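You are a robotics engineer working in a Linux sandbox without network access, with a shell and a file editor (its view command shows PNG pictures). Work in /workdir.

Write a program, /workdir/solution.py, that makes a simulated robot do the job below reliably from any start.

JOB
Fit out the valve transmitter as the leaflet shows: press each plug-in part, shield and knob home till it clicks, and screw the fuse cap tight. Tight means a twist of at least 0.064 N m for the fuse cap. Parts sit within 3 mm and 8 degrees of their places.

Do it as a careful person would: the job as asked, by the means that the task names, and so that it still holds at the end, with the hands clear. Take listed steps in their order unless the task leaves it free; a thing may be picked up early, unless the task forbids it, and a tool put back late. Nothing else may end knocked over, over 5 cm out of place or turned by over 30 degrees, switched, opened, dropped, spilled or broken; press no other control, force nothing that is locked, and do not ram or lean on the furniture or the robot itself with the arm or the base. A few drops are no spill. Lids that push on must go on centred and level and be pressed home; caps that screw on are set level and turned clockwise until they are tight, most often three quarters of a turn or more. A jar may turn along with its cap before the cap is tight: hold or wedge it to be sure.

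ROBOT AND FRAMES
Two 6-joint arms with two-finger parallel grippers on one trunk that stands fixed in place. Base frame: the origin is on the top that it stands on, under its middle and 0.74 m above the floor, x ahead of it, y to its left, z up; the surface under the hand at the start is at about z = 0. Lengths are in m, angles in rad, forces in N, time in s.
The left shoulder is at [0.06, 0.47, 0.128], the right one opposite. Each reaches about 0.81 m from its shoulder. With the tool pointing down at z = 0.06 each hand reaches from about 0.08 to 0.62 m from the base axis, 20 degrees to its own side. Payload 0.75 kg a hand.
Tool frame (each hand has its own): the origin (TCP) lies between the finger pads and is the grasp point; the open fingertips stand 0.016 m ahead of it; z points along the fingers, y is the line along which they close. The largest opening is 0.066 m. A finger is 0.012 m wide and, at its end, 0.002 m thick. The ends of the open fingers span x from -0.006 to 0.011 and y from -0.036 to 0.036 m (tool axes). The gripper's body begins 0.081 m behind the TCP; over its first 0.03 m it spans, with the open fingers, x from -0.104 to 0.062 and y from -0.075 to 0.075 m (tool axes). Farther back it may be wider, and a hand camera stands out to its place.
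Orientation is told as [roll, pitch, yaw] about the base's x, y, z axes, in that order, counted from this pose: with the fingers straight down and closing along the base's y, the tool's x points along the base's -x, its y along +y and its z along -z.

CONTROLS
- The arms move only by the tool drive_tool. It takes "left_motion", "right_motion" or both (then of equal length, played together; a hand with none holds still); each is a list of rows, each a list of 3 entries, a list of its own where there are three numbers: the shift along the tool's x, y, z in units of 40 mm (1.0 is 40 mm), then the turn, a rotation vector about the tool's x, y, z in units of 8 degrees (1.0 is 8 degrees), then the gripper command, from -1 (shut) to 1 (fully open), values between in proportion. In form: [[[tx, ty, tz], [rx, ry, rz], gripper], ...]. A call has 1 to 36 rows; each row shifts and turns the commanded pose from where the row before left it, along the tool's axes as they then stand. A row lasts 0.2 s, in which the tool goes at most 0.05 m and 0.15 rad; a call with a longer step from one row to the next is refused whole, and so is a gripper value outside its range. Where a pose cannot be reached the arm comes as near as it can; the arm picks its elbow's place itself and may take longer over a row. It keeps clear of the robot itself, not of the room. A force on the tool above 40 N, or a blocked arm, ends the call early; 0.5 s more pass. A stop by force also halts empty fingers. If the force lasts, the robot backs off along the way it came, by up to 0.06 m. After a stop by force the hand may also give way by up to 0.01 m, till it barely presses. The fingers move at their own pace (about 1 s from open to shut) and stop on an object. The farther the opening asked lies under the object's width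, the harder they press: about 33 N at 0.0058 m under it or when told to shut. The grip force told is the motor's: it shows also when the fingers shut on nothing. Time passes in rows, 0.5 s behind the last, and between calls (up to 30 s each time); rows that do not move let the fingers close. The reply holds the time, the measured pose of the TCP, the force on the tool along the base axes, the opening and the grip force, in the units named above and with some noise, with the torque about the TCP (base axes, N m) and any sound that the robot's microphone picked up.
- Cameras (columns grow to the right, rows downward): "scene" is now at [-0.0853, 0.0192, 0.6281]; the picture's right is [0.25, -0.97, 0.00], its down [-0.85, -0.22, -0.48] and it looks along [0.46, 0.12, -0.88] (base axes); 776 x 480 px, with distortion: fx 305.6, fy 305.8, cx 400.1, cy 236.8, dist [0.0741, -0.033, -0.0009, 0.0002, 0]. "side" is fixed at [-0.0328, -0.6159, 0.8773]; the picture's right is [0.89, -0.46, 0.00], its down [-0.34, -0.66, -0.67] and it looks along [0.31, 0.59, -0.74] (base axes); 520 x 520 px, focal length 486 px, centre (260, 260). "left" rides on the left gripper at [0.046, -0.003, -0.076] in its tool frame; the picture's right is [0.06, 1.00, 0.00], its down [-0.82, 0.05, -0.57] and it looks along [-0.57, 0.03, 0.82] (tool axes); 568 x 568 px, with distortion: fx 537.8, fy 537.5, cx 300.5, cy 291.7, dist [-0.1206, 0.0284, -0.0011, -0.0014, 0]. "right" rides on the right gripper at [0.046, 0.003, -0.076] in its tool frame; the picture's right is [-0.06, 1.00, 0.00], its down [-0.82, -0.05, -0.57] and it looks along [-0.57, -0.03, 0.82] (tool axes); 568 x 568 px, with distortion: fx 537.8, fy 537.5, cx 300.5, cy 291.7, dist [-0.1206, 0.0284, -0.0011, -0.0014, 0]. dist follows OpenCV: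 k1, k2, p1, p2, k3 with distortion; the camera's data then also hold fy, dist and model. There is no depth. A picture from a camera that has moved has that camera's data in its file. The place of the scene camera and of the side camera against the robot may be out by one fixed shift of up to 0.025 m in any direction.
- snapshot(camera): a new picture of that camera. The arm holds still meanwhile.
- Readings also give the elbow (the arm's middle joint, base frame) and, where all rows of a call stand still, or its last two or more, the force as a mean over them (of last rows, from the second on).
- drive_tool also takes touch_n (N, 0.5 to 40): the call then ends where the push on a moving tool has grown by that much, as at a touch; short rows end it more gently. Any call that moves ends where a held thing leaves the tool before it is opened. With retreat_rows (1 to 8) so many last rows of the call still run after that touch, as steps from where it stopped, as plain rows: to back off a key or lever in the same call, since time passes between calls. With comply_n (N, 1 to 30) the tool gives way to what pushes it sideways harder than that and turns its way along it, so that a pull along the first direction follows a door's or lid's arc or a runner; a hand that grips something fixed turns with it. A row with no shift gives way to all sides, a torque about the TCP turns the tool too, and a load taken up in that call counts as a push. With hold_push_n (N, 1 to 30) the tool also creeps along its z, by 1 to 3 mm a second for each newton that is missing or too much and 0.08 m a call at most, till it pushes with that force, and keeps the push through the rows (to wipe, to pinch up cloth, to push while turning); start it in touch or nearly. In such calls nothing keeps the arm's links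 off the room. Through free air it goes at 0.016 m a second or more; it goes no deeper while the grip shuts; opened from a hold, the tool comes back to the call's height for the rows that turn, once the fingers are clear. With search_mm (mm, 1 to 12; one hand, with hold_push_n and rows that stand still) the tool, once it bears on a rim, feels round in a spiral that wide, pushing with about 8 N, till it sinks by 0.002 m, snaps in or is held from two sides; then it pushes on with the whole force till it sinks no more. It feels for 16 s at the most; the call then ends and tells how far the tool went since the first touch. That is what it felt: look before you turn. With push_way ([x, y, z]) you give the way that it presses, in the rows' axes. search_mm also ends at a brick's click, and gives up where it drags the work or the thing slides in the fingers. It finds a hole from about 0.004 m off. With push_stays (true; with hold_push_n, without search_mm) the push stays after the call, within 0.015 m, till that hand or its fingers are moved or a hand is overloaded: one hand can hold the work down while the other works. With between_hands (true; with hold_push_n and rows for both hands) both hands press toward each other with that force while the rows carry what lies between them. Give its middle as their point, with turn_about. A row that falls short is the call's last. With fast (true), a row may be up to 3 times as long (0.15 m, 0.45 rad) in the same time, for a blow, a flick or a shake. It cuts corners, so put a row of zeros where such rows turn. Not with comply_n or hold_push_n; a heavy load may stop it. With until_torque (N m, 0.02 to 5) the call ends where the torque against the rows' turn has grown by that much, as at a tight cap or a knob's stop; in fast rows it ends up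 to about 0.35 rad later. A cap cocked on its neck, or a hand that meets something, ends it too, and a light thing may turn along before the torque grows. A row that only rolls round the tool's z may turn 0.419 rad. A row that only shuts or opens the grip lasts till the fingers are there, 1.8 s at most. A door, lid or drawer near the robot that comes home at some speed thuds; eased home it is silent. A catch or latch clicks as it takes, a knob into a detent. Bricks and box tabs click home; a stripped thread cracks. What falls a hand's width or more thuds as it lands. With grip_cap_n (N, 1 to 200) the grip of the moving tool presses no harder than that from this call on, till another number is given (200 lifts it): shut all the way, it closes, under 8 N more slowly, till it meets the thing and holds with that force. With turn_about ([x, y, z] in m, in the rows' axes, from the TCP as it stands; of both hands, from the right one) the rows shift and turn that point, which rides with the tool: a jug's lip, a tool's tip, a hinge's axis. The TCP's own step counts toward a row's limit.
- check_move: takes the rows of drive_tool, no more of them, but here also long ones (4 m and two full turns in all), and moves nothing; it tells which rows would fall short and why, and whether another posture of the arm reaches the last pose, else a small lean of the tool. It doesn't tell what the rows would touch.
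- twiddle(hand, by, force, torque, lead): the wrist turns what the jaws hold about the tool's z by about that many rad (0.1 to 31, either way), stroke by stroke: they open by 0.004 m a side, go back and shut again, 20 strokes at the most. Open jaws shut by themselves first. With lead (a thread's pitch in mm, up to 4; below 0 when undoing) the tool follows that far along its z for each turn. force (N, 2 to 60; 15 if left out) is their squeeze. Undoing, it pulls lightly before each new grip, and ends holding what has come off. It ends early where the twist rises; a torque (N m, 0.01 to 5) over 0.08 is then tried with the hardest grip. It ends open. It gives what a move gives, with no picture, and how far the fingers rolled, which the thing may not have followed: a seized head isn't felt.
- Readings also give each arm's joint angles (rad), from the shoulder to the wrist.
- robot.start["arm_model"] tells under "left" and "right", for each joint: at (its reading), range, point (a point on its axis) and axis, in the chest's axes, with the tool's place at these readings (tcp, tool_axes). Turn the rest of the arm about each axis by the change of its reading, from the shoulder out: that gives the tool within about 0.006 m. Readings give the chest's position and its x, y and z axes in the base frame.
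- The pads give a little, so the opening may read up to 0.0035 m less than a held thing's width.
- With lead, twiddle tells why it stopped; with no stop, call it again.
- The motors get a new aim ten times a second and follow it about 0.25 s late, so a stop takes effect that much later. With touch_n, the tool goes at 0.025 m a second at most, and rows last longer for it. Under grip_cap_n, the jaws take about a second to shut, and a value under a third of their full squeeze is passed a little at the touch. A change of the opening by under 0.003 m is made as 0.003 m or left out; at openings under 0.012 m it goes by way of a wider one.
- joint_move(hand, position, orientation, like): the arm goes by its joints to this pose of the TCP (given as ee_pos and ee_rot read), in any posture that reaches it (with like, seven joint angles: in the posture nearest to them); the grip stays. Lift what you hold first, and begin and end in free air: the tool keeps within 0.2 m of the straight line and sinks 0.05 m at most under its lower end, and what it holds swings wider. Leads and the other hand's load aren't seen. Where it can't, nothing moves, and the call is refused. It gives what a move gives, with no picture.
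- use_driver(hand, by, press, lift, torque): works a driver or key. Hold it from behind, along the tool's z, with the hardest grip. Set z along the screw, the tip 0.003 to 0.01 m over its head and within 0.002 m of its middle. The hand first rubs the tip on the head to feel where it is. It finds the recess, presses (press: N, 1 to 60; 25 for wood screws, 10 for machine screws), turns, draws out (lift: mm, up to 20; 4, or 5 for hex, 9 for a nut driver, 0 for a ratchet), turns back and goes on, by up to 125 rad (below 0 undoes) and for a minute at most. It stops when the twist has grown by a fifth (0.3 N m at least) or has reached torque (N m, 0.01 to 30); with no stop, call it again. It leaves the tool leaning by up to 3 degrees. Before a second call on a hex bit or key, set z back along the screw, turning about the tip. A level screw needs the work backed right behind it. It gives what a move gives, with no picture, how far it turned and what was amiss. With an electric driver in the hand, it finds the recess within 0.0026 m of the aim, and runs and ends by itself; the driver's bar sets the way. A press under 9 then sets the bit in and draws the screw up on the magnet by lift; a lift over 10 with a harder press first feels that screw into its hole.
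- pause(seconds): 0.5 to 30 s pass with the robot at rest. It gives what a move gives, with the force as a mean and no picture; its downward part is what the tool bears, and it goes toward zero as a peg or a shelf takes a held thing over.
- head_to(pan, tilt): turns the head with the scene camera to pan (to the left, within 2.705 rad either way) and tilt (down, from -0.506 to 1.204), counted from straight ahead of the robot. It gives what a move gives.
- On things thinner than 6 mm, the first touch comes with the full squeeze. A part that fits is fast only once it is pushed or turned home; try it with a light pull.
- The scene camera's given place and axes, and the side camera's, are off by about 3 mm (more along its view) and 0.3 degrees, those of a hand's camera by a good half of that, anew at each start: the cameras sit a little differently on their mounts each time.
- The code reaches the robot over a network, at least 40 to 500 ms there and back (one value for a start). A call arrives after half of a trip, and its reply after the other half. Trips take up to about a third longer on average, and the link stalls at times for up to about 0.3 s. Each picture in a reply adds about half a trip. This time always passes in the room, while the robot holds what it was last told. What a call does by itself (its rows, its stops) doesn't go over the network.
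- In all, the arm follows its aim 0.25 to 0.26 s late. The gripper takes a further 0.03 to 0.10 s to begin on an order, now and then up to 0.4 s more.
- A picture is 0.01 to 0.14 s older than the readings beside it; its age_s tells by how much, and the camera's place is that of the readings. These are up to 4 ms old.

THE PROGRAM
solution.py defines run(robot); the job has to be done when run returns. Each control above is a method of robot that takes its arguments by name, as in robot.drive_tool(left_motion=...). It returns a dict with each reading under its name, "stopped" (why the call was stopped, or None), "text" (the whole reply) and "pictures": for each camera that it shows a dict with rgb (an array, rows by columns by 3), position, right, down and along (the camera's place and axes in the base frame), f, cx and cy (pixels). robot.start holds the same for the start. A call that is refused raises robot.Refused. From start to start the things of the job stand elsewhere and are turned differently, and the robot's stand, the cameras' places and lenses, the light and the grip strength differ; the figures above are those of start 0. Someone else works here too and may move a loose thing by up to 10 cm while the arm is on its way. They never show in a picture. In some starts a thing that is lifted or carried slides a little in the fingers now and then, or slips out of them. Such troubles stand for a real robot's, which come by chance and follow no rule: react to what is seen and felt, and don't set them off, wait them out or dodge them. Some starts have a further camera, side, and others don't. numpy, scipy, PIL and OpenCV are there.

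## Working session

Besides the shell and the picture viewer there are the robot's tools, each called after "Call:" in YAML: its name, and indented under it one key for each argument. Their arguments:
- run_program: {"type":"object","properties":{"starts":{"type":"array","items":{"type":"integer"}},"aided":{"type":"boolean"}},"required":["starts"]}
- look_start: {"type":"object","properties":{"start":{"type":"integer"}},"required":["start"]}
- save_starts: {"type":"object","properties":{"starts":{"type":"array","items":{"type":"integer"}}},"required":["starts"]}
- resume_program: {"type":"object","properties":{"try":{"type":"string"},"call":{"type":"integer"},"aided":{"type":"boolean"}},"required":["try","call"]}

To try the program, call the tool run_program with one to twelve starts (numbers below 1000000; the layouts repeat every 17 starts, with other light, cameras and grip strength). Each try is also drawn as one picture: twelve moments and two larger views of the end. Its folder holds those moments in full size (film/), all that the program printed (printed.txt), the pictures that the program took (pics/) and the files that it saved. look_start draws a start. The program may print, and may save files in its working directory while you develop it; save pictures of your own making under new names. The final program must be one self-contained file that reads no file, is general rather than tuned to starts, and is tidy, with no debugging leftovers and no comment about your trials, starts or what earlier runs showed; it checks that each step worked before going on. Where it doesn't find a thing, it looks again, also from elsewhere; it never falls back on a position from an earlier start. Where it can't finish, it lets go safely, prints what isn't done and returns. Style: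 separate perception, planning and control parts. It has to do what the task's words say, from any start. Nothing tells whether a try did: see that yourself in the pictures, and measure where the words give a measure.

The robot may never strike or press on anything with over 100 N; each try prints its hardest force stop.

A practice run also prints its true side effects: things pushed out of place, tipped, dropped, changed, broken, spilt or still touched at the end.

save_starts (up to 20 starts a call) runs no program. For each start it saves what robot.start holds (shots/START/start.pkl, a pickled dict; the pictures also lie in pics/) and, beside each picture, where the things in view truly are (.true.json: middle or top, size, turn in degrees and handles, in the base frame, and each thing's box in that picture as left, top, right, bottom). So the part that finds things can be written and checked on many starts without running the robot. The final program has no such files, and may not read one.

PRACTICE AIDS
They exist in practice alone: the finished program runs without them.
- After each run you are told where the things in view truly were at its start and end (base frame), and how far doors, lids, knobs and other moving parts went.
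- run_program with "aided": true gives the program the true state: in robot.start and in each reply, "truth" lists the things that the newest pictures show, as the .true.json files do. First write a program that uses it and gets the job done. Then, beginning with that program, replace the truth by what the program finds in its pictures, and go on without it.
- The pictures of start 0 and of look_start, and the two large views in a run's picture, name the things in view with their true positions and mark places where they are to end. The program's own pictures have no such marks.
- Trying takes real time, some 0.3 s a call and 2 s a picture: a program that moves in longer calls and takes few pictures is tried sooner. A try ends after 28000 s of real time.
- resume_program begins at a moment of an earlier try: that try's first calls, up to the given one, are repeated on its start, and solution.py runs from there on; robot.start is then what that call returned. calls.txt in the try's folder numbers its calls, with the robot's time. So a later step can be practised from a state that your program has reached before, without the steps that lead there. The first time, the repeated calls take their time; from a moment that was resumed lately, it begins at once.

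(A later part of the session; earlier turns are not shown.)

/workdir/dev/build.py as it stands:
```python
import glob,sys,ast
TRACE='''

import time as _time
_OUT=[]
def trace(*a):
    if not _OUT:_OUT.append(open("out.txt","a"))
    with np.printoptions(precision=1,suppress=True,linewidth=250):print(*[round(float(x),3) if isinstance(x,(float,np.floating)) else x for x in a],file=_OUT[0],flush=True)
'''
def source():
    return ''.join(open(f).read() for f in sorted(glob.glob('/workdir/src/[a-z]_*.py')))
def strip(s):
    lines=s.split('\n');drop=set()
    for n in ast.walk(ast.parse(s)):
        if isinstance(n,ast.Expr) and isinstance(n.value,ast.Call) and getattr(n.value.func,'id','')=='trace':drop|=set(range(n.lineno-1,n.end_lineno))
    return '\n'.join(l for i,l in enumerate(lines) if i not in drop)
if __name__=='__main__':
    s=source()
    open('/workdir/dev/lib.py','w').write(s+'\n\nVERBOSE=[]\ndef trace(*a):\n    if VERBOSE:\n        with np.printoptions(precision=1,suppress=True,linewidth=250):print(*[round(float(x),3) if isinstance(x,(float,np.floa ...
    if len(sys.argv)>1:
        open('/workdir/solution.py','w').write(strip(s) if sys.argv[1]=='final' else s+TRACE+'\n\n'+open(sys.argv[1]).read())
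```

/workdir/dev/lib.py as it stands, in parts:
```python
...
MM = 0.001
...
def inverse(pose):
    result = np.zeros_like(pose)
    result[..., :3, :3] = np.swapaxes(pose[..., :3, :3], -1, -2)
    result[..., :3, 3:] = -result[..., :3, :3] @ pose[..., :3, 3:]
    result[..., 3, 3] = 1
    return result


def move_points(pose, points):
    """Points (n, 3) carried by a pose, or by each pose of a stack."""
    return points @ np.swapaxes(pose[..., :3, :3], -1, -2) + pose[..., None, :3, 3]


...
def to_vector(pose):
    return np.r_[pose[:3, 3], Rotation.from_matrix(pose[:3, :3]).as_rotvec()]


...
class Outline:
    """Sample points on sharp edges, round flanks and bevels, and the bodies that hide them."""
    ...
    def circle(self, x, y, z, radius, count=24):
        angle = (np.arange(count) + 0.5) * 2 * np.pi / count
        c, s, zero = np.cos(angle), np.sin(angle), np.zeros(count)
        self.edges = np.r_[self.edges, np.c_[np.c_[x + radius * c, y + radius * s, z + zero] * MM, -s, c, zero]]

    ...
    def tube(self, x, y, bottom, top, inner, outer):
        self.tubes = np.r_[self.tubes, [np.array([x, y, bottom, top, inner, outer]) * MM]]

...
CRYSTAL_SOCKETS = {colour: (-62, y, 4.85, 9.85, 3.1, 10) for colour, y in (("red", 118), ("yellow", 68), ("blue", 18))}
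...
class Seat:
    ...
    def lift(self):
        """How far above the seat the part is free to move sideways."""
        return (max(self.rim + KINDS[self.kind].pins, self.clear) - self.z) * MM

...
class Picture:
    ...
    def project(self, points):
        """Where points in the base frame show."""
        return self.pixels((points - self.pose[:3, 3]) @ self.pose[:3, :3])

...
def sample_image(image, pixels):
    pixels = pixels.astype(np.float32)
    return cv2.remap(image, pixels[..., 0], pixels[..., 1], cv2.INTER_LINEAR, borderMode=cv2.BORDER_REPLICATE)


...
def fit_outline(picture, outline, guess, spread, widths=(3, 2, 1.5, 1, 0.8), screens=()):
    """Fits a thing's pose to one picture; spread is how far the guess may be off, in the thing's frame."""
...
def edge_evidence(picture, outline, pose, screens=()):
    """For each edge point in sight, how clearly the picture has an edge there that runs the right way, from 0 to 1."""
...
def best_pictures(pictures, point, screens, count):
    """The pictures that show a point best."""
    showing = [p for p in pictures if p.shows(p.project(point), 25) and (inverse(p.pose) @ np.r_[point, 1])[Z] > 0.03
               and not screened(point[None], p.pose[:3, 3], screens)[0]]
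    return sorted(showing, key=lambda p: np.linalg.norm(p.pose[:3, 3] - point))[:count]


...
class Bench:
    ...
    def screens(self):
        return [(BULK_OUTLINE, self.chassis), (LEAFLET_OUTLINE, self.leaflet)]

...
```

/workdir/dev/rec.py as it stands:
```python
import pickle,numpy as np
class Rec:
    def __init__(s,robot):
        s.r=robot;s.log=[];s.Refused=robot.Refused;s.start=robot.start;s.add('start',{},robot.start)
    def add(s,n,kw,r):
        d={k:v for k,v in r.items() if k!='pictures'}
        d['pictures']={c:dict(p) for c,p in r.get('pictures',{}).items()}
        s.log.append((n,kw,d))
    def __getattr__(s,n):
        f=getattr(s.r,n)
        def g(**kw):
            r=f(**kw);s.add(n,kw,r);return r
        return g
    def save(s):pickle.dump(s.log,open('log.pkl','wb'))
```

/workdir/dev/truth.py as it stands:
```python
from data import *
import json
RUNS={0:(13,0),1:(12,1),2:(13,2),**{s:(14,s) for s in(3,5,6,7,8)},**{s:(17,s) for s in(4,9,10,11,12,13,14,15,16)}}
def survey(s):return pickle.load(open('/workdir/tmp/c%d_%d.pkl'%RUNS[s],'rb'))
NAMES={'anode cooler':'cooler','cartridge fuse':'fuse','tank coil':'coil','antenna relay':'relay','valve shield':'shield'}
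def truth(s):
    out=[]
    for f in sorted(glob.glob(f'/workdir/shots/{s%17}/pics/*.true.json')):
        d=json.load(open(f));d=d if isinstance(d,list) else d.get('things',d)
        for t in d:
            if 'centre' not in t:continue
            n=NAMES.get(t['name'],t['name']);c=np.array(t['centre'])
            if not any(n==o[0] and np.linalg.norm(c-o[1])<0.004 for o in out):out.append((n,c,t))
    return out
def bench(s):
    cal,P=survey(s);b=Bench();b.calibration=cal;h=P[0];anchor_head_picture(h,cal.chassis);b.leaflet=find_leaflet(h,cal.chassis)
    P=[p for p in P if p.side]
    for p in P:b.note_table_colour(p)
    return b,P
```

```bash
cd /workdir; cat runs/021_start7/out.txt | cut -c1-400; cat runs/021_start7/calls.txt | tail -9 | cut -c1-250
```

```text
   settle [ 0.7 -1.   0.3 -1.5 -4.7  0.2] [-1.4  1.1 -2.7  2.9 -2.4 -2.5]
   settle [-0.8  1.1 -1.1  4.4  0.1  0.2] [-1.  -0.9  5.3  2.7 -0.8 -2. ]
   settle [ 0.5 -0.8  0.5 -1.8 -3.7  1.2] [-1.1  0.2 -2.   1.9 -1.9 -2.9]
   settle [-0.3 -0.1  0.2  1.5 -0.8  1.4] [-1.3 -0.  -0.6  1.6  1.4 -3.1]
HEIGHT 0 [ 0.1 -0.4 19.1  1.2 -0.4  0. ] 0.753 [{'name': 'fuse cap', 'centre': [0.336, 0.114, 0.085], 'size': [0.026, 0.026, 0.031], 'yaw': -93.0, 'tilt': 0, 'foot_top_z': [0.069, 0.1]}]
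open 23.9 18.9
0.15 lag 3.734 Tz 0.01 F [ 0.8 -0.1  6.9] [-0.1 -0.2 36.5] 23.9
0.30 lag 3.9 Tz 0.03 F [-1.7  2.   5.8] [-0.1  0.  36.5] 23.9
0.45 lag 7.5 Tz 0.03 F [-0.6  0.2  5.9] [-0.2 -0.1 36.4] 23.9
0.60 lag 2.558 Tz 0.03 F [-1.5  2.   6.9] [-0.1 -0.  36.3] 23.9
0.75 lag 11.166 Tz 0.07 F [-1.2  1.3  7.5] [-0.2 -0.3 36. ] 23.9
0.90 lag 2.91 Tz 0.0 F [-2.4  3.9  4.1] [-0.2 -0.2 36. ] 23.9
1.05 lag 5.277 Tz 0.05 F [-2.9  4.8  5.2] [-0.2 -0.2 35.9] 23.9
1.20 lag 4.881 Tz 0.01 F [ 1.3 -1.5 11.6] [-0.4 -0.2 35.7] 23.8
1.35 lag 4.411 Tz 0.01 F [ 0.5 -0.7  9.9] [-0.4 -0.2 35.6] 23.8
1.50 lag 5.902 Tz 0.02 F [-2.   1.2  5.5] [-0.4 -0.2 35.6] 23.8
1.65 lag 1.976 Tz -0.01 F [ 2.5 -3.3 12.9] [-0.4 -0.1 35.5] 23.8
1.80 lag 2.13 Tz 0.01 F [-0.7  1.7  7.5] [-0.4 -0.1 35.5] 23.8
1.95 lag 0.603 Tz 0.01 F [-3.3  2.9  4.3] [-0.2 -0.  35.6] 23.8
2.10 lag 0.896 Tz 0.04 F [-2.8  2.2  3. ] [-0.2 -0.  35.6] 23.8
2.25 lag 5.956 Tz 0.05 F [-2.5  3.9  3.2] [-0.2 -0.  35.6] 23.8
2.40 lag 4.216 Tz 0.04 F [ 1.6 -1.  10.8] [-0.1  0.1 35.4] 23.6
2.55 lag 3.482 Tz -0.02 F [ 0.5 -0.3 11. ] [-0.1  0.1 35.4] 23.6
2.70 lag 1.887 Tz 0.04 F [-2.6  3.5  5.6] [-0.1  0.1 35.4] 23.6
2.85 lag 2.797 Tz 0.03 F [ 1.8  0.8 10.6] [-0.1  0.1 35.3] 23.6
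3.00 lag 2.539 Tz 0.05 F [ 0.4 -0.5 11.3] [-0.   0.2 35.3] 23.6
3.15 lag 7.545 Tz 0.06 F [-3.5  3.5  6. ] [ 0.   0.2 35.2] 23.6
3.30 lag 6.785 Tz 0.02 F [ 2.2 -1.7  9.6] [ 0.   0.2 35.2] 23.6
3.45 lag -0.083 Tz 0.02 F [ 1.1 -0.4 11.6] [ 0.1  0.3 35.1] 23.6
3.60 lag 3.114 Tz 0.01 F [ 0.7  1.4 10.4] [ 0.   0.4 35. ] 23.6
3.75 lag -1.828 Tz 0.03 F [-4.3  4.3  3.4] [-0.   0.4 35. ] 23.6
3.90 lag 6.084 Tz 0.07 F [-2.8  4.3  4.1] [ 0.1  0.3 35. ] 23.6
4.05 lag 3.263 Tz 0.06 F [0.3 0.2 7. ] [ 0.2  0.3 34.9] 23.6
4.20 lag -0.336 Tz -0.02 F [ 1.9 -3.2 11.1] [ 0.2  0.3 34.8] 23.6
4.35 lag -2.273 Tz 0.0 F [0.4 0.9 7. ] [ 0.3  0.3 34.8] 23.6
4.50 lag 2.127 Tz 0.06 F [-2.8  4.   3.2] [ 0.3  0.2 34.7] 23.6
4.65 lag -2.11 Tz 0.01 F [-2.8  3.3  3.7] [ 0.3  0.2 34.7] 23.6
4.80 lag 0.129 Tz 0.04 F [-0.5  0.2  7.4] [ 0.4  0.1 34.6] 23.6
4.95 lag -1.523 Tz -0.02 F [-0.6  0.7  6.3] [ 0.4  0.1 34.6] 23.6
5.10 lag -0.942 Tz 0.06 F [-2.4  3.7  5.8] [ 0.4 -0.  34.5] 23.6
5.25 lag 3.537 Tz 0.04 F [ 0.6 -0.3 12.2] [ 0.3 -0.1 34.2] 23.6
5.40 lag -0.017 Tz 0.05 F [1.  0.1 8. ] [ 0.3 -0.1 34.2] 23.6
5.55 lag 3.388 Tz 0.05 F [ 0.7 -0.3  7.2] [ 0.2 -0.1 34.1] 23.6
5.70 lag 2.948 Tz 0.01 F [ 1.8 -0.1  8.6] [ 0.2 -0.2 34.1] 23.6
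   settle [-0.3 -0.2  0.9  1.4 -3.7 -2.9] [-2.5 -1.7 -0.6  4.   1.  -0.8]
HEIGHT 1 [-0.  -0.3 17.5 -1.  -3.3  0. ] 0.789 [{'name': 'fuse cap', 'centre': [0.336, 0.114, 0.083], 'size': [0.026, 0.026, 0.031], 'yaw': -54.0, 'tilt': 0, 'foot_top_z': [0.067, 0.098]}]
5.85 lag -3.57 Tz 0.02 F [ 0.7 -1.7  8.6] [ 0.  -0.1 35.7] 24.7
6.00 lag -0.887 Tz 0.03 F [-1.4  2.5  8.7] [-0.  -0.2 35.6] 24.7
6.15 lag 2.137 Tz 0.0 F [-1.5  1.1  7.6] [ 0.  -0.2 35.6] 24.7
6.30 lag 1.864 Tz 0.04 F [-0.5  1.7  8.7] [-0.1 -0.2 35.5] 24.7
6.45 lag -2.477 Tz 0.05 F [-1.3  1.5  6.7] [-0.1 -0.2 35.4] 24.7
6.60 lag -0.504 Tz -0.01 F [-0.9  1.2  8.5] [-0.1 -0.2 35.4] 24.7
6.75 lag 4.362 Tz 0.03 F [-3.3  4.5  4.1] [-0.1 -0.2 35.3] 24.7
6.90 lag -1.625 Tz 0.03 F [-0.8  2.6  6.7] [-0.1 -0.1 35.2] 24.7
7.05 lag 3.286 Tz 0.05 F [-3.1  4.   5.1] [-0.2 -0.1 35.2] 24.7
7.20 lag -0.017 Tz 0.04 F [-5.1  6.2  3.6] [-0.2 -0.3 35.1] 24.7
7.35 lag 3.879 Tz 0.02 F [-0.1  0.9  9.5] [-0.2 -0.3 35. ] 24.7
7.50 lag 2.15 Tz 0.04 F [-2.7  4.   4.5] [-0.2 -0.3 35. ] 24.7
7.65 lag 3.893 Tz 0.06 F [ 1.1 -0.2 11.2] [-0.2 -0.2 34.9] 24.7
7.80 lag 4.721 Tz 0.0 F [ 0.4 -0.5 11.6] [-0.2 -0.2 34.8] 24.7
7.95 lag -1.029 Tz 0.03 F [-0.8  0.8  7.3] [-0.2 -0.2 34.8] 24.7
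8.10 lag -1.032 Tz 0.04 F [ 3.1 -1.8 13. ] [-0.1 -0.2 34.7] 24.7
8.25 lag 0.363 Tz 0.03 F [ 0.9 -0.3 11.3] [-0.1 -0.2 34.6] 24.7
8.40 lag 1.506 Tz 0.04 F [-2.7  4.6  3.4] [-0.1 -0.1 34.6] 24.7
8.55 lag -3.019 Tz 0.02 F [-1.4  1.9  8.8] [-0.  -0.  34.5] 24.7
8.70 lag -6.203 Tz -0.05 F [-0.9  0.8  7.7] [-0.  -0.  34.1] 23.8
8.85 lag -4.243 Tz 0.04 F [-1.4  1.9  7.2] [-0.   0.1 34. ] 23.8
9.00 lag -2.489 Tz 0.03 F [-1.8  2.9  6.1] [-0.2  0.2 33.9] 23.8
9.15 lag -2.404 Tz 0.03 F [-3.   4.6  3.5] [-0.2  0.1 33.8] 23.8
9.30 lag 0.475 Tz 0.06 F [-3.1  3.   9.8] [-0.1  0.1 33.7] 23.8
9.45 lag 0.046 Tz 0.05 F [-1.9  1.7  7.6] [-0.1  0.1 33.7] 23.8
9.60 lag 0.892 Tz 0.07 F [-2.9  3.5  4.7] [-0.1  0.1 33.6] 23.8
9.75 lag 0.7 Tz 0.07 F [-0.5  2.9  6.4] [-0.1  0.1 33.6] 23.8
9.90 lag 0.699 Tz -0.01 F [-0.8  1.4  9.4] [-0.1  0.1 33.5] 23.6
10.05 lag 0.754 Tz 0.0 F [-1.2  1.4  9.6] [-0.1  0.1 33.5] 23.6
10.20 lag -3.587 Tz 0.07 F [-3.3  4.   5.5] [-0.1  0.1 33.4] 23.6
10.35 lag 0.885 Tz 0.01 F [ 0.8 -0.5 10.7] [-0.1  0.1 33.4] 23.6
10.50 lag -2.07 Tz 0.04 F [-1.5  2.6  8.6] [ 0.1 -0.1 33.1] 23.6
10.65 lag -7.221 Tz 0.0 F [-2.2  1.7  7.2] [ 0.1 -0.  33.1] 23.6
10.80 lag 1.063 Tz 0.07 F [ 1.  -0.5  9.3] [ 0.1 -0.1 33. ] 23.6
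10.95 lag -0.131 Tz 0.02 F [ 2.2 -1.5 14.1] [ 0.1 -0.1 32.8] 23.6
11.10 lag -1.265 Tz 0.02 F [-1.6  3.5  6.4] [ 0.1 -0.1 32.8] 23.6
11.25 lag -7.757 Tz -0.01 F [ 0.  -1.5 11.4] [ 0.1 -0.1 32.7] 23.6
11.40 lag 1.163 Tz 0.07 F [-0.1  0.7 10.5] [ 0.1 -0.2 32.7] 23.6
   settle [-0.5 -1.9  0.4 -4.5 -5.2 -4.5] [-4.2 -0.8 -0.   1.5 -5.9 -0.2]
   settle [-0.  -0.8  0.6 -3.4 -4.8 -5.4] [-2.  -2.2  1.4  1.8 -4.8  2.9]
   settle [-0.7 -0.4 -1.9  4.   2.4 -5.3] [-2.1  4.5 -0.4  0.6  0.5  3. ]
   settle [-0.4 -0.7 -0.8 -0.5 -1.  -1.4] [-2.   1.2  1.   0.6 -3.2 -0.7]
   settle [ 0.4 -0.5 -0.5 -0.4 -1.  -1.3] [-0.3  2.  -1.3  0.6 -1.6  0.9]
HEIGHT 2 [ 0.3 -0.4 15.9 -1.2  3.3 -0. ] 0.771 [{'name': 'fuse cap', 'centre': [0.336, 0.114, 0.081], 'size': [0.026, 0.026, 0.031], 'yaw': -22.0, 'tilt': 0, 'foot_top_z': [0.066, 0.097]}]
11.55 lag -1.952 Tz 0.05 F [-3.2  1.7  6.2] [ 0.2 -0.8 32.8] 23.8
11.70 lag -3.851 Tz 0.03 F [ 0.4 -1.3 11.6] [ 0.1 -0.8 32.7] 23.8
11.85 lag -0.484 Tz 0.05 F [ 0.5 -1.7 12.3] [-0.  -0.8 32.7] 23.8
12.00 lag -1.768 Tz 0.05 F [-2.   0.8  8.6] [-0.1 -0.8 32.6] 23.8
12.15 lag -1.051 Tz -0.03 F [ 0.2 -1.  12. ] [-0.2 -0.9 32.6] 23.8
12.30 lag -0.76 Tz 0.05 F [-3.1  3.6  5.5] [-0.3 -0.8 32.6] 23.8
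12.45 lag -0.826 Tz 0.03 F [-4.   2.8  6.8] [-0.4 -0.7 32.5] 23.8
12.60 lag 3.752 Tz 0.09 F [-2.   2.3 10.4] [-0.5 -0.7 32.4] 23.8
12.75 lag 5.853 Tz 0.1 F [-1.   0.9  9.8] [-0.5 -0.6 32.3] 23.8
12.90 lag 4.442 Tz 0.17 F [-2.   2.1  9.1] [-0.5 -0.5 32.3] 23.8
13.05 lag 9.469 Tz 0.24 F [-4.3  4.1  9.6] [-1.7 -0.6 31.8] 24.1
13.20 lag 1.867 Tz 0.15 F [-2.5  0.7 10.7] [-3.4 -0.3 30.8] 23.8
13.35 lag 4.212 Tz 0.12 F [-5.3  4.1  6.4] [-3.4  0.1 30.6] 23.6
13.50 lag 14.076 Tz 0.27 F [-5.3  5.1  6.7] [-3.2  0.4 30.4] 23.8
13.65 lag 9.615 Tz 0.19 F [-7.4  8.1  8.1] [-2.6  0.9 29.9] 23.8
13.80 lag -0.311 Tz 0.02 F [-2.9  2.8 12.1] [-2.5  1.6 29.4] 23.6
13.95 lag 9.24 Tz 0.23 F [-4.   4.   7.8] [-1.   0.9 29.4] 23.6
14.10 lag 8.857 Tz 0.29 F [-5.9  5.2  8.9] [-1.   1.2 29. ] 23.9
14.25 lag 15.634 Tz 0.29 F [-6.2  9.4 13. ] [-1.7  2.6 28.7] 23.6
14.40 lag 0.927 Tz 0.13 F [-2.5  3.5  5.6] [-0.7  1.5 28.6] 23.6
14.55 lag 11.502 Tz 0.26 F [-2.6  1.8  7.7] [-0.5  1.2 28.2] 23.8
14.70 lag 7.103 Tz 0.25 F [-4.5  7.5  9.1] [-0.4  2.5 27.9] 23.8
14.85 lag -2.106 Tz 0.06 F [-2.6  5.5  7.2] [ 0.1  2.6 27.8] 23.6
15.00 lag 11.911 Tz 0.23 F [-2.7  2.9  6.9] [ 0.3  1.2 27.6] 23.6
15.15 lag 15.314 Tz 0.31 F [-4.6  7.1  6.9] [ 0.6  1.6 27.2] 23.9
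15.30 lag 7.799 Tz 0.16 F [ 0.2  3.7 11.1] [ 1.5  2.8 27.1] 23.4
15.45 lag 3.932 Tz 0.13 F [-4.4  8.2  6.4] [ 1.2  2.  27. ] 23.6
15.60 lag 8.742 Tz 0.24 F [ 1.8  0.1 11. ] [ 0.9  1.3 26.6] 23.6
15.75 lag -2.15 Tz 0.07 F [-0.5  2.9  5.7] [ 2.5  2.2 26.4] 23.6
15.90 lag 14.747 Tz 0.22 F [0.2 4.1 9.5] [ 4.3  2.3 26.4] 23.0
16.05 lag 8.696 Tz 0.16 F [ 5.   0.3 11.3] [ 5.9  2.7 26.3] 22.4
16.20 lag 5.806 Tz 0.19 F [5.3 1.  5.6] [ 8.   2.3 26.3] 21.7
16.35 lag 20.457 Tz 0.33 F [ 9.3 -5.4  4.1] [10.   1.3 26.3] 21.1
16.50 lag 22.114 Tz 0.47 F [10.  -6.3 -0.3] [11.7 -0.1 26.5] 20.3
16.65 lag 19.369 Tz 0.36 F [ 14.5 -10.7   0. ] [12.4 -2.2 26.3] 19.8
16.80 lag 25.842 Tz 0.42 F [ 16.3 -14.7   0.1] [12.4 -4.1 26.6] 19.4
16.95 lag 36.604 Tz 0.59 F [ 12.6 -14.    0.5] [11.3 -5.5 26.7] 19.6
17.10 lag 12.619 Tz 0.36 F [ 12.7 -12.5   1.5] [ 8.9 -6.5 26.6] 20.7
   settle [  0.4  -1.    0.8  -0.5  -7.8 -10.1] [-3.3 -1.  -1.   6.2 -3.2  4.8]
   settle [ 0.6 -0.7  1.4 -1.  -6.  -7. ] [-1.7 -1.3 -3.1  4.3 -0.2  3.9]
   settle [ 0.3 -0.6  1.3 -1.4 -5.2 -4.1] [-1.7 -1.9 -1.8  3.4 -0.7  1.3]
   settle [ 0.3 -0.6  1.4 -1.4 -5.2 -4.1] [-1.7 -2.  -1.9  3.4 -0.4  1.3]
   settle [ 0.4 -0.7  1.5 -1.4 -5.2 -4.1] [-1.7 -1.6 -2.8  3.4  0.2  1.3]
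   settle [-0.1  0.1  1.4  0.5 -4.6 -4. ] [-1.9 -3.5  0.5  4.2  0.6  0.8]
HEIGHT 3 [ 0.1 -0.3 16.  -3.4  0.7  0. ] 0.794 [{'name': 'fuse cap', 'centre': [0.336, 0.114, 0.081], 'size': [0.026, 0.026, 0.031], 'yaw': 24.0, 'tilt': 0, 'foot_top_z': [0.066, 0.097]}]
17.25 lag -4.395 Tz 0.04 F [-4.3  4.6  4.6] [-0.  -0.4 28.9] 23.9
17.40 lag -8.738 Tz 0.06 F [-5.3  6.3  5.5] [-0.1 -0.6 28.6] 23.9
17.55 lag 0.857 Tz 0.06 F [-3.   3.8  8.2] [-0.2 -0.6 28.5] 23.9
17.70 lag -1.754 Tz 0.04 F [-3.7  4.9  6.4] [-0.3 -0.6 28.4] 23.9
17.85 lag 1.587 Tz 0.02 F [-1.   1.5 10.8] [-0.4 -0.6 28.3] 23.9
18.00 lag -3.471 Tz -0.02 F [-0.1 -0.7 12.6] [-0.5 -0.6 28.3] 23.9
18.15 lag -7.356 Tz -0.02 F [ 0.  -2.2 13.5] [-0.4 -0.8 28.3] 23.9
18.30 lag -4.063 Tz -0.05 F [-2.2  0.9  9.6] [-0.5 -0.7 28.2] 23.8
18.45 lag -4.878 Tz 0.03 F [ 0.4 -0.7 11.3] [-0.7 -0.6 28. ] 23.8
18.60 lag -3.871 Tz 0.05 F [-1.3  2.1  7.2] [-0.8 -0.5 27.9] 23.6
18.75 lag -2.885 Tz 0.05 F [-2.6  2.9  5.2] [-0.8 -0.4 27.8] 23.6
18.90 lag 1.59 Tz 0.01 F [ 0.5 -1.  11.4] [-1.  -0.3 27.7] 23.6
19.05 lag 2.66 Tz 0.05 F [-0.8  2.1 12.5] [-0.9 -0.1 27.6] 23.6
19.20 lag 3.495 Tz 0.08 F [-0.7  2.2 10.3] [-0.9 -0.  27.5] 23.6
19.35 lag 3.176 Tz 0.08 F [-0.3  0.2 10.7] [-0.7  0.1 27.3] 23.6
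19.50 lag 2.48 Tz 0.17 F [-1.9  2.7  9.2] [-0.5  0.4 27.3] 23.4
19.65 lag 12.772 Tz 0.3 F [-3.4  4.1  4.8] [-0.3  0.3 27.2] 23.6
19.80 lag 19.535 Tz 0.43 F [-4.   5.1 13.5] [-1.   1.1 26.9] 23.8
19.95 lag 11.932 Tz 0.3 F [-5.9  7.5 14.5] [-1.7  2.7 26.7] 23.4
20.10 lag 5.694 Tz 0.11 F [-3.7  4.4  9.9] [-0.9  1.6 26.3] 23.4
20.25 lag 9.735 Tz 0.25 F [-2.3  3.9  7.7] [-0.6  1.3 25.8] 23.6
20.40 lag 13.219 Tz 0.25 F [-4.9  9.5 10.9] [-0.6  2.4 25.4] 23.8
20.55 lag -1.039 Tz 0.05 F [-1.3  4.3 10.2] [-0.1  2.6 25.1] 23.6
20.70 lag 14.333 Tz 0.26 F [-0.8  3.2 10.2] [ 0.1  1.1 25.2] 23.4
20.85 lag 14.03 Tz 0.31 F [-3.1  6.3  9.6] [ 0.5  1.5 24.7] 23.9
21.00 lag 3.417 Tz 0.09 F [-0.6  4.7 10.4] [ 1.6  3.2 24.4] 23.4
21.15 lag 1.132 Tz 0.08 F [0.3 4.6 7.4] [ 1.7  2.6 23.9] 23.4
21.30 lag 16.197 Tz 0.21 F [ 0.6  2.3 10. ] [ 1.6  2.2 23.6] 23.6
21.45 lag -0.284 Tz 0.15 F [1.  4.7 4.7] [ 3.3  2.7 23.4] 23.2
21.60 lag 0.673 Tz 0.17 F [0.8 3.3 4.7] [ 4.8  3.  23.3] 22.8
21.75 lag 0.513 Tz 0.15 F [3.5 2.1 5.6] [ 6.5  2.9 23.3] 22.0
21.90 lag 10.297 Tz 0.18 F [3.3 3.  2.1] [ 8.4  2.1 23.1] 21.3
22.05 lag 22.135 Tz 0.39 F [11.2 -5.3  0.8] [10.2  1.4 23.2] 20.7
22.20 lag 30.571 Tz 0.52 F [13.2 -8.   0.2] [12.1  0.1 23.6] 20.3
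22.35 lag 20.157 Tz 0.35 F [ 13.8 -10.    0.8] [11.2 -2.  23.6] 20.3
22.50 lag 23.272 Tz 0.4 F [ 16.1 -15.    4.7] [11.1 -3.6 23.5] 19.8
22.65 lag 38.91 Tz 0.62 F [ 16.6 -17.9  -0.4] [10.4 -5.4 23.6] 19.9
22.80 lag 18.909 Tz 0.46 F [ 12.9 -12.9   5.3] [ 7.9 -5.6 23.1] 21.1
   settle [ -0.4  -0.4  -0.3  -5.4  -4.6 -12.1] [ -1.5  -3.9   7.2   0.3 -10.4  10.6]
   settle [-0.4 -0.2 -0.2 -2.9 -7.3 -7. ] [ -2.7  -4.5   7.6   4.2 -10.    2.9]
HEIGHT 4 [ 0.3 -0.3 15.7  0.4  1.4 -0. ] 0.773 [{'name': 'fuse cap', 'centre': [0.336, 0.114, 0.081], 'size': [0.026, 0.026, 0.031], 'yaw': -34.0, 'tilt': 0, 'foot_top_z': [0.065, 0.096]}]
22.95 lag -1.901 Tz 0.02 F [-1.1  1.1  6.4] [-0.1 -0.3 24. ] 23.8
23.10 lag -1.902 Tz 0.0 F [ 1.1  0.  10. ] [-0.2 -0.4 23.9] 23.8
23.25 lag -5.957 Tz -0.04 F [-1.7  2.4  6.4] [-0.2 -0.3 23.9] 23.8
23.40 lag -8.055 Tz 0.03 F [-2.9  2.8  5.5] [-0.3 -0.3 23.8] 23.8
23.55 lag -9.753 Tz 0.0 F [0.  1.2 7.9] [-0.3 -0.2 23.8] 23.8
23.70 lag -2.575 Tz 0.06 F [-3.1  4.1  6.8] [-0.4 -0.2 23.7] 23.8
23.85 lag -2.935 Tz 0.06 F [-2.3  3.9  7.2] [-0.4 -0.2 23.7] 23.8
24.00 lag -0.911 Tz 0.11 F [-3.4  3.9  7.5] [-0.4 -0.3 23.3] 23.6
24.15 lag -2.572 Tz 0.12 F [-1.3  2.7  8.7] [-0.4 -0.3 23. ] 23.6
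24.30 lag 9.221 Tz 0.24 F [-1.2  2.3  6.5] [-0.4 -0.1 22.6] 23.6
24.45 lag 12.33 Tz 0.29 F [-3.4  4.   9. ] [-2.1 -0.7 22.3] 23.8
24.60 lag 1.799 Tz 0.18 F [-6.6  6.  11.4] [-3.9 -0.2 22. ] 23.4
24.75 lag 9.809 Tz 0.22 F [-5.1  5.  10.9] [-5.3  0.1 21.7] 23.2
24.90 lag -3.395 Tz 0.15 F [-6.5  5.2 15.4] [-6.5  1.3 21. ] 22.2
25.05 lag 20.6 Tz 0.37 F [-9.2  9.1 14.9] [-6.4  2.2 20.4] 21.9
25.20 lag 15.825 Tz 0.34 F [-10.1  10.6  14.1] [-7.2  3.4 19.4] 21.7
25.35 lag 3.503 Tz 0.2 F [-6.2  9.  14. ] [-5.5  4.  18.4] 22.2
25.50 lag -0.057 Tz 0.16 F [-10.7  12.3   9.7] [-4.7  4.9 17.9] 21.9
25.65 lag 15.351 Tz 0.35 F [-6.5 11.  16. ] [-4.1  5.4 17.4] 22.0
25.80 lag -1.088 Tz 0.06 F [-6.   9.4 13.5] [-2.9  6.  16.9] 22.4
25.95 lag -5.177 Tz -0.04 F [-5.4 10.1 12.6] [-2.1  5.9 16.2] 22.2
26.10 lag 4.266 Tz 0.23 F [-6.4 11.2  9.6] [-0.9  6.1 15.9] 22.2
26.25 lag 5.482 Tz 0.2 F [-5.8 12.4  7.2] [-0.   6.6 15.3] 22.2
26.40 lag 2.135 Tz 0.19 F [-2.2  7.  13.9] [ 1.   6.3 14.6] 22.4
26.55 lag -5.074 Tz -0.01 F [-2.6 12.4 11.3] [ 2.1  7.4 14.4] 21.5
26.70 lag 46.817 Tz 0.86 F [-7.7 13.5 10.3] [ 2.6  6.9 14. ] 21.7
   STOPPED stopped in row 3 (left hand): the arm was blocked (hand on something outside); the commanded pose is now the measured one
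26.85 lag 174.392 Tz 0.07 F [ 0.1 -1.  -1.4] [ 3.3  7.6 14.1] 21.1
433 833.6 s drive_tool
434 834.9 s drive_tool
435 836.1 s drive_tool
436 837.4 s drive_tool
437 838.7 s drive_tool
438 840.5 s drive_tool
439 841.8 s drive_tool
440 843.2 s drive_tool
441 844.1 s joint_move
```

```bash
cd /workdir
ls tmp | head -100; ls runs; ls runs/003*/ runs/004*/ 2>/dev/null | head -40
```

```text
G.pkl
G2.pkl
G3.pkl
Ms.pkl
a.png
b.png
c12.pkl
c12_1.pkl
c13_0.pkl
c13_2.pkl
c14_3.pkl
c14_5.pkl
c14_6.pkl
c14_7.pkl
c14_8.pkl
c17_10.pkl
c17_11.pkl
c17_12.pkl
c17_13.pkl
c17_14.pkl
c17_15.pkl
c17_16.pkl
c17_4.pkl
c17_9.pkl
close1.pkl
d0.pkl
d1.pkl
d10.pkl
d11.pkl
d12.pkl
d13.pkl
d14.pkl
d15.pkl
d16.pkl
d2.pkl
d3.pkl
d4.pkl
d5.pkl
d6.pkl
d7.pkl
d8.pkl
d9.pkl
fr.pkl
m0.png
m2.png
o1
o2
parts.pkl
s1.pkl
s_12_1.pkl
s_13_0.pkl
s_13_2.pkl
002_start3
003_start0
004_start0
005_start1
006_start1
007_start1
008_start1
009_start1
010_start1
011_start1
012_start1
013_start0
013_start2
014_start3
014_start4
014_start5
014_start6
014_start7
014_start8
015_start4
016_start7
017_start10
017_start11
017_start12
017_start13
017_start14
017_start15
017_start16
017_start4
017_start9
018_start7
019_start7
020_start7
021_start7
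runs/003_start0/:
calls.txt
film
film.png
pics
printed.txt
solution.py

runs/004_start0/:
calls.txt
film
film.png
log.pkl
pics
printed.txt
solution.py
```

```bash
cd /workdir; ls runs/002_start3/pics runs/003_start0/pics runs/004_start0/pics runs/001*/pics 2>/dev/null | grep -v json | tr '\n' ' '; cat dev/mont.py; cat dev/x1.py | head -40
```

```text
runs/002_start3/pics: 000_left.png 000_right.png 000_scene.png 000_side.png  runs/003_start0/pics: 000_left.png 000_right.png 000_scene.png 000_side.png 003_right.png 007_right.png 011_right.png 014_right.png  runs/004_start0/pics: 000_left.png 000_right.png 000_scene.png 000_side.png 067_right.png 068_scene.png import cv2,numpy as np
def mont(ims,cols,path='/workdir/tmp/a.png',scale=1,labels=None):
    out=[]
    for i,im in enumerate(ims):
        im=np.ascontiguousarray(im[...,::-1])
        if scale!=1: im=cv2.resize(im,None,fx=scale,fy=scale,interpolation=cv2.INTER_AREA if scale<1 else cv2.INTER_CUBIC)
        cv2.putText(im,str(labels[i] if labels is not None else i),(4,16),0,0.55,(0,255,255),1,cv2.LINE_AA);out.append(im)
    H=max(o.shape[0] for o in out);W=max(o.shape[1] for o in out)
    out=[cv2.copyMakeBorder(o,0,H-o.shape[0],0,W-o.shape[1],0) for o in out]
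    while len(out)%cols: out.append(np.zeros_like(out[0]))
    cv2.imwrite(path,np.vstack([np.hstack(out[i:i+cols]) for i in range(0,len(out),cols)]))
def scatter(sets,xl,yl,size=500,step=0.05):
    im=np.full((size,size,3),255,'u1');f=lambda x,y:(int((x-xl[0])/(xl[1]-xl[0])*size),int(size-(y-yl[0])/(yl[1]-yl[0])*size))
    for v in np.arange(np.ceil(xl[0]/step),xl[1]/step)*step:cv2.line(im,f(v,yl[0]),f(v,yl[1]),(200,200,200) if abs(v)>1e-9 else (0,0,0));cv2.putText(im,'%g'%round(v,4),f(v,yl[0]),0,0.3,(0,0,0))
    for v in np.arange(np.ceil(yl[0]/step),yl[1]/step)*step:cv2.line(im,f(xl[0],v),f(xl[1],v),(200,200,200) if abs(v)>1e-9 else (0,0,0));cv2.putText(im,'%g'%round(v,4),f(xl[0],v),0,0.3,(0,0,0))
    for X,Y,c,r in sets:
        for x,y in zip(X,Y):cv2.circle(im,f(x,y),r,c,-1)
    return im
import sys;sys.path.insert(0,'/workdir/dev')
from rec import Rec
def run(robot):
    robot=Rec(robot)
    try:main(robot)
    finally:robot.save()
def main(robot):
    np.set_printoptions(precision=1,suppress=True,linewidth=200)
    arms={s:Arm(robot,s) for s in SIDES};out=open('out.txt','w');D=[]
    solids=[Solid.box(shift(),(0.49,0.9),(-0.3,0.33),(0,0.31)),Solid.box(shift(),(0.18,0.47),(-0.4,0.4),(0,0.115)),Solid.box(shift(),(-1,1),(0.59,0.7),(0,1)),Solid.box(shift(),(0.69,1),(-1,1),(0,1))]
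    rng=np.random.default_rng(1)
    def go(s,goal):
        a=arms[s];sp=FreeSpace(s,0.06,solids,arms[OTHER_SIDE[s]].q)
        c=PathFinder(sp,a.q,goal,0.066,NO_LOAD).find()
        if c is None:print('no path',file=out);return False
        path=np.concatenate([joint_line(p,q) for p,q in zip(c,c[1:])]);t0=a.reply['time']
        a.aim0=a.aim;st=a.follow(path);e=a.q-goal;t1=a.reply['time'];tx=a.reply['text']
        a.note(robot.pause(seconds=1.5));D.append((s,path,e,a.q-goal,a.reply))
        print(s,len(c),round(t1-t0,1),st,'err',e*1e3,'later',(a.q-goal)*1e3,'dir',np.sign(path[-1]-path[-3]),'goal',goal,tx[:tx.find('time')][:200],file=out);return True
    def sync(s):
        a=arms[s];q=a.rest_aim(a.q);T=tool_pose(s,q);a.note(robot.joint_move(hand=s,position=T[:3,3].tolist(),orientation=Rotation.from_matrix((T@FINGERS_DOWN)[:3,:3]).as_euler('xyz').tolist(),like=np.insert(q*JOINT_SIGN[s],2,0).tolist()));a.aim=T
    go('left',np.array([-0.2,-0.1,1.5,0,1.6,0]))
    for s in('right','left'):
        n=0
        while n<14:
            q=rng.uniform(JOINT_LOW,JOINT_HIGH);T=tool_pose(s,q)
            if T[2,2]>-0.4 or T[2,3]>0.3 or T[0,3]<0.1 or abs(T[1,3])>0.55:continue
            if FreeSpace(s,0.06,solids,arms[OTHER_SIDE[s]].q).clearance(q[None],0.066)[0]<0.02:continue
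            sync(s);go(s,q);n+=1
        go(s,np.array([0.0,-0.1,1.5,0,1.6,0]))
    print(arms['left'].reply['text'],file=out)
    import pickle;pickle.dump(D,open('D.pkl','wb'));robot.save()
```

View /workdir/runs/004_start0/pics/067_right.png

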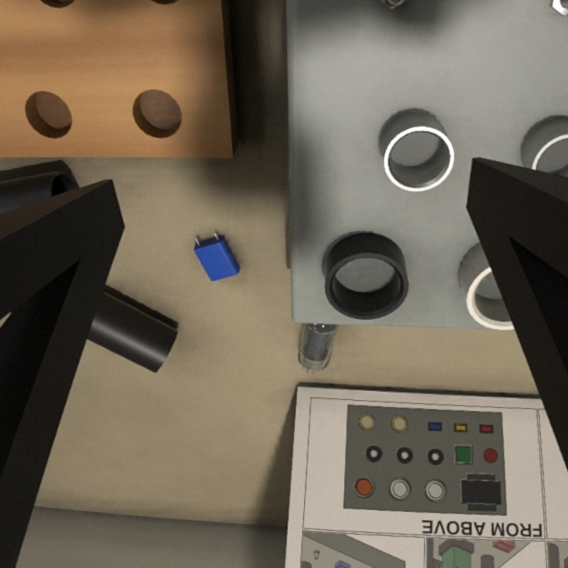

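View /workdir/runs/003_start0/pics/007_right.png

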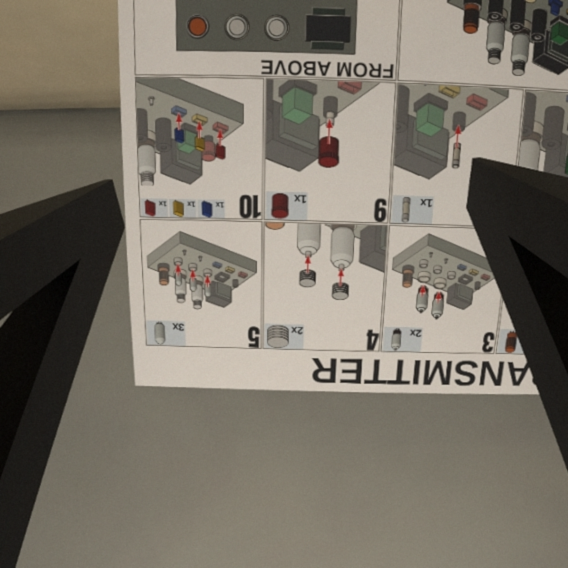

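```bash
cd /workdir/dev; export OMP_NUM_THREADS=1 OPENBLAS_NUM_THREADS=1; python build.py; cat > t24.py <<'EOF'
from truth import *
np.set_printoptions(precision=2,suppress=True,linewidth=200)
H={'R':[(-5,y,11.7) for y in(-214.5,-269.5,-324.5)],'C':[(-65,y,11.2) for y in(-203.5,-251.5,-299.5)],'F':[(-65,-341.5,5.8)],'L':[(36,219,17.7),(36,293,17.7)],'rel':[(-36,219,20.7)],'coil':[(-36,293,16.2)]}
Zs=np.arange(-52,-27,1.0);acc={k:[] for k in H};top={k:[] for k in H}
for s in range(17):
    b,P=bench(s);row=[]
    for col,(x,y,hx,hy,w,h) in CRYSTAL_SOCKETS.items():
        pts=move_points(b.chassis,np.array([(x+sx*(hx+2.3),y+t,h) for sx in(-1,1) for t in(-6,0,6)])*MM);v=[]
        for p in best_pictures(P,pts[0],b.screens(),4):v.append(np.median(sample_image(p.rgb,p.project(pts)[None])[0],0))
        row.append(np.median(v,0).astype(int))
    print(s,*row)
    if s<8:
      for k,hs in H.items():
        t=-33.2 if k in 'RCF' else -28.5
        for x,y,r in hs:
            for p in best_pictures(P,move_points(b.chassis,np.array([[x,y,t]])*MM)[0],[],3):
                o=Outline();o.circle(x,y,t,r,40);f=fit_outline(p,o,b.chassis,[0.002,0.002,1e-5,1e-5,1e-5,1e-5],(2,1.5,1));top[k].append(to_vector(inverse(b.chassis)@f.pose)[:2]*1e3)
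                e=[]
                for z in Zs:
                    o=Outline();o.circle(x,y,z,r,40);o.tube(x,y,-60,t,r+0.3,60);ev=edge_evidence(p,o,f.pose);e.append(ev.mean() if len(ev)>5 else np.nan)
                acc[k].append(e)
print(Zs)
for k in H:print(k,np.median(top[k],0),np.nanmean(acc[k],0))
EOF
python t24.py 2>&1 | grep -v Warn
```

```text
0 [177  73  68] [217 179  71] [ 72  90 152]
1 [191  73  67] [226 191  72] [ 81 106 180]
2 [157  62  55] [195 163  56] [ 61  81 136]
3 [172  69  60] [202 168  52] [ 55  79 137]
4 [191  79  73] [225 194  65] [ 46  74 140]
5 [197  92  81] [226 206  89] [ 69  98 166]
6 [166  71  66] [205 173  67] [ 63  87 154]
7 [180  65  56] [232 191  64] [ 68  90 153]
8 [232 105  95] [255 242  90] [ 86 115 193]
9 [173  83  80] [201 180  57] [ 74 109 192]
10 [198  84  74] [219 183  71] [ 76  99 166]
11 [146  47  42] [187 154  56] [ 57  78 143]
12 [172  68  64] [253 220  94] [ 54  77 142]
13 [157  61  54] [195 158  48] [ 60  82 146]
14 [176  79  73] [228 191  66] [ 44  67 127]
15 [170  71  65] [197 168  52] [ 59  83 148]
16 [170  63  61] [207 173  57] [ 69  96 176]
[-52. -51. -50. -49. -48. -47. -46. -45. -44. -43. -42. -41. -40. -39. -38. -37. -36. -35. -34. -33. -32. -31. -30. -29. -28.]
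R [ 0.08 -0.7 ] [0.45 0.48 0.52 0.56 0.6  0.64 0.67 0.69 0.69 0.68 0.64 0.61 0.57 0.55 0.56 0.62 0.74 0.83 0.89 0.9  0.88 0.83 0.68 0.56 0.49]
C [ 0.04 -0.63] [0.46 0.5  0.54 0.57 0.61 0.65 0.69 0.69 0.7  0.68 0.64 0.57 0.52 0.53 0.57 0.65 0.77 0.83 0.87 0.87 0.86 0.81 0.68 0.58 0.5 ]
F [-0.04 -0.66] [0.25 0.24 0.27 0.29 0.35 0.41 0.46 0.49 0.51 0.52 0.52 0.5  0.52 0.59 0.7  0.79 0.83 0.86 0.87 0.92 0.89 0.86 0.79 0.7  0.62]
L [0.02 0.11] [0.51 0.54 0.57 0.6  0.62 0.65 0.68 0.69 0.68 0.67 0.64 0.59 0.54 0.5  0.49 0.48 0.5  0.53 0.56 0.61 0.68 0.77 0.79 0.78 0.78]
rel [ 0.25 -0.2 ] [0.54 0.56 0.59 0.57 0.57 0.59 0.68 0.72 0.73 0.72 0.59 0.46 0.42 0.4  0.38 0.38 0.4  0.42 0.45 0.51 0.6  0.78 0.87 0.85 0.83]
coil [0.16 0.13] [0.59 0.61 0.63 0.66 0.69 0.71 0.72 0.72 0.71 0.69 0.66 0.63 0.62 0.56 0.54 0.53 0.55 0.56 0.6  0.67 0.75 0.85 0.88 0.89 0.89]
```

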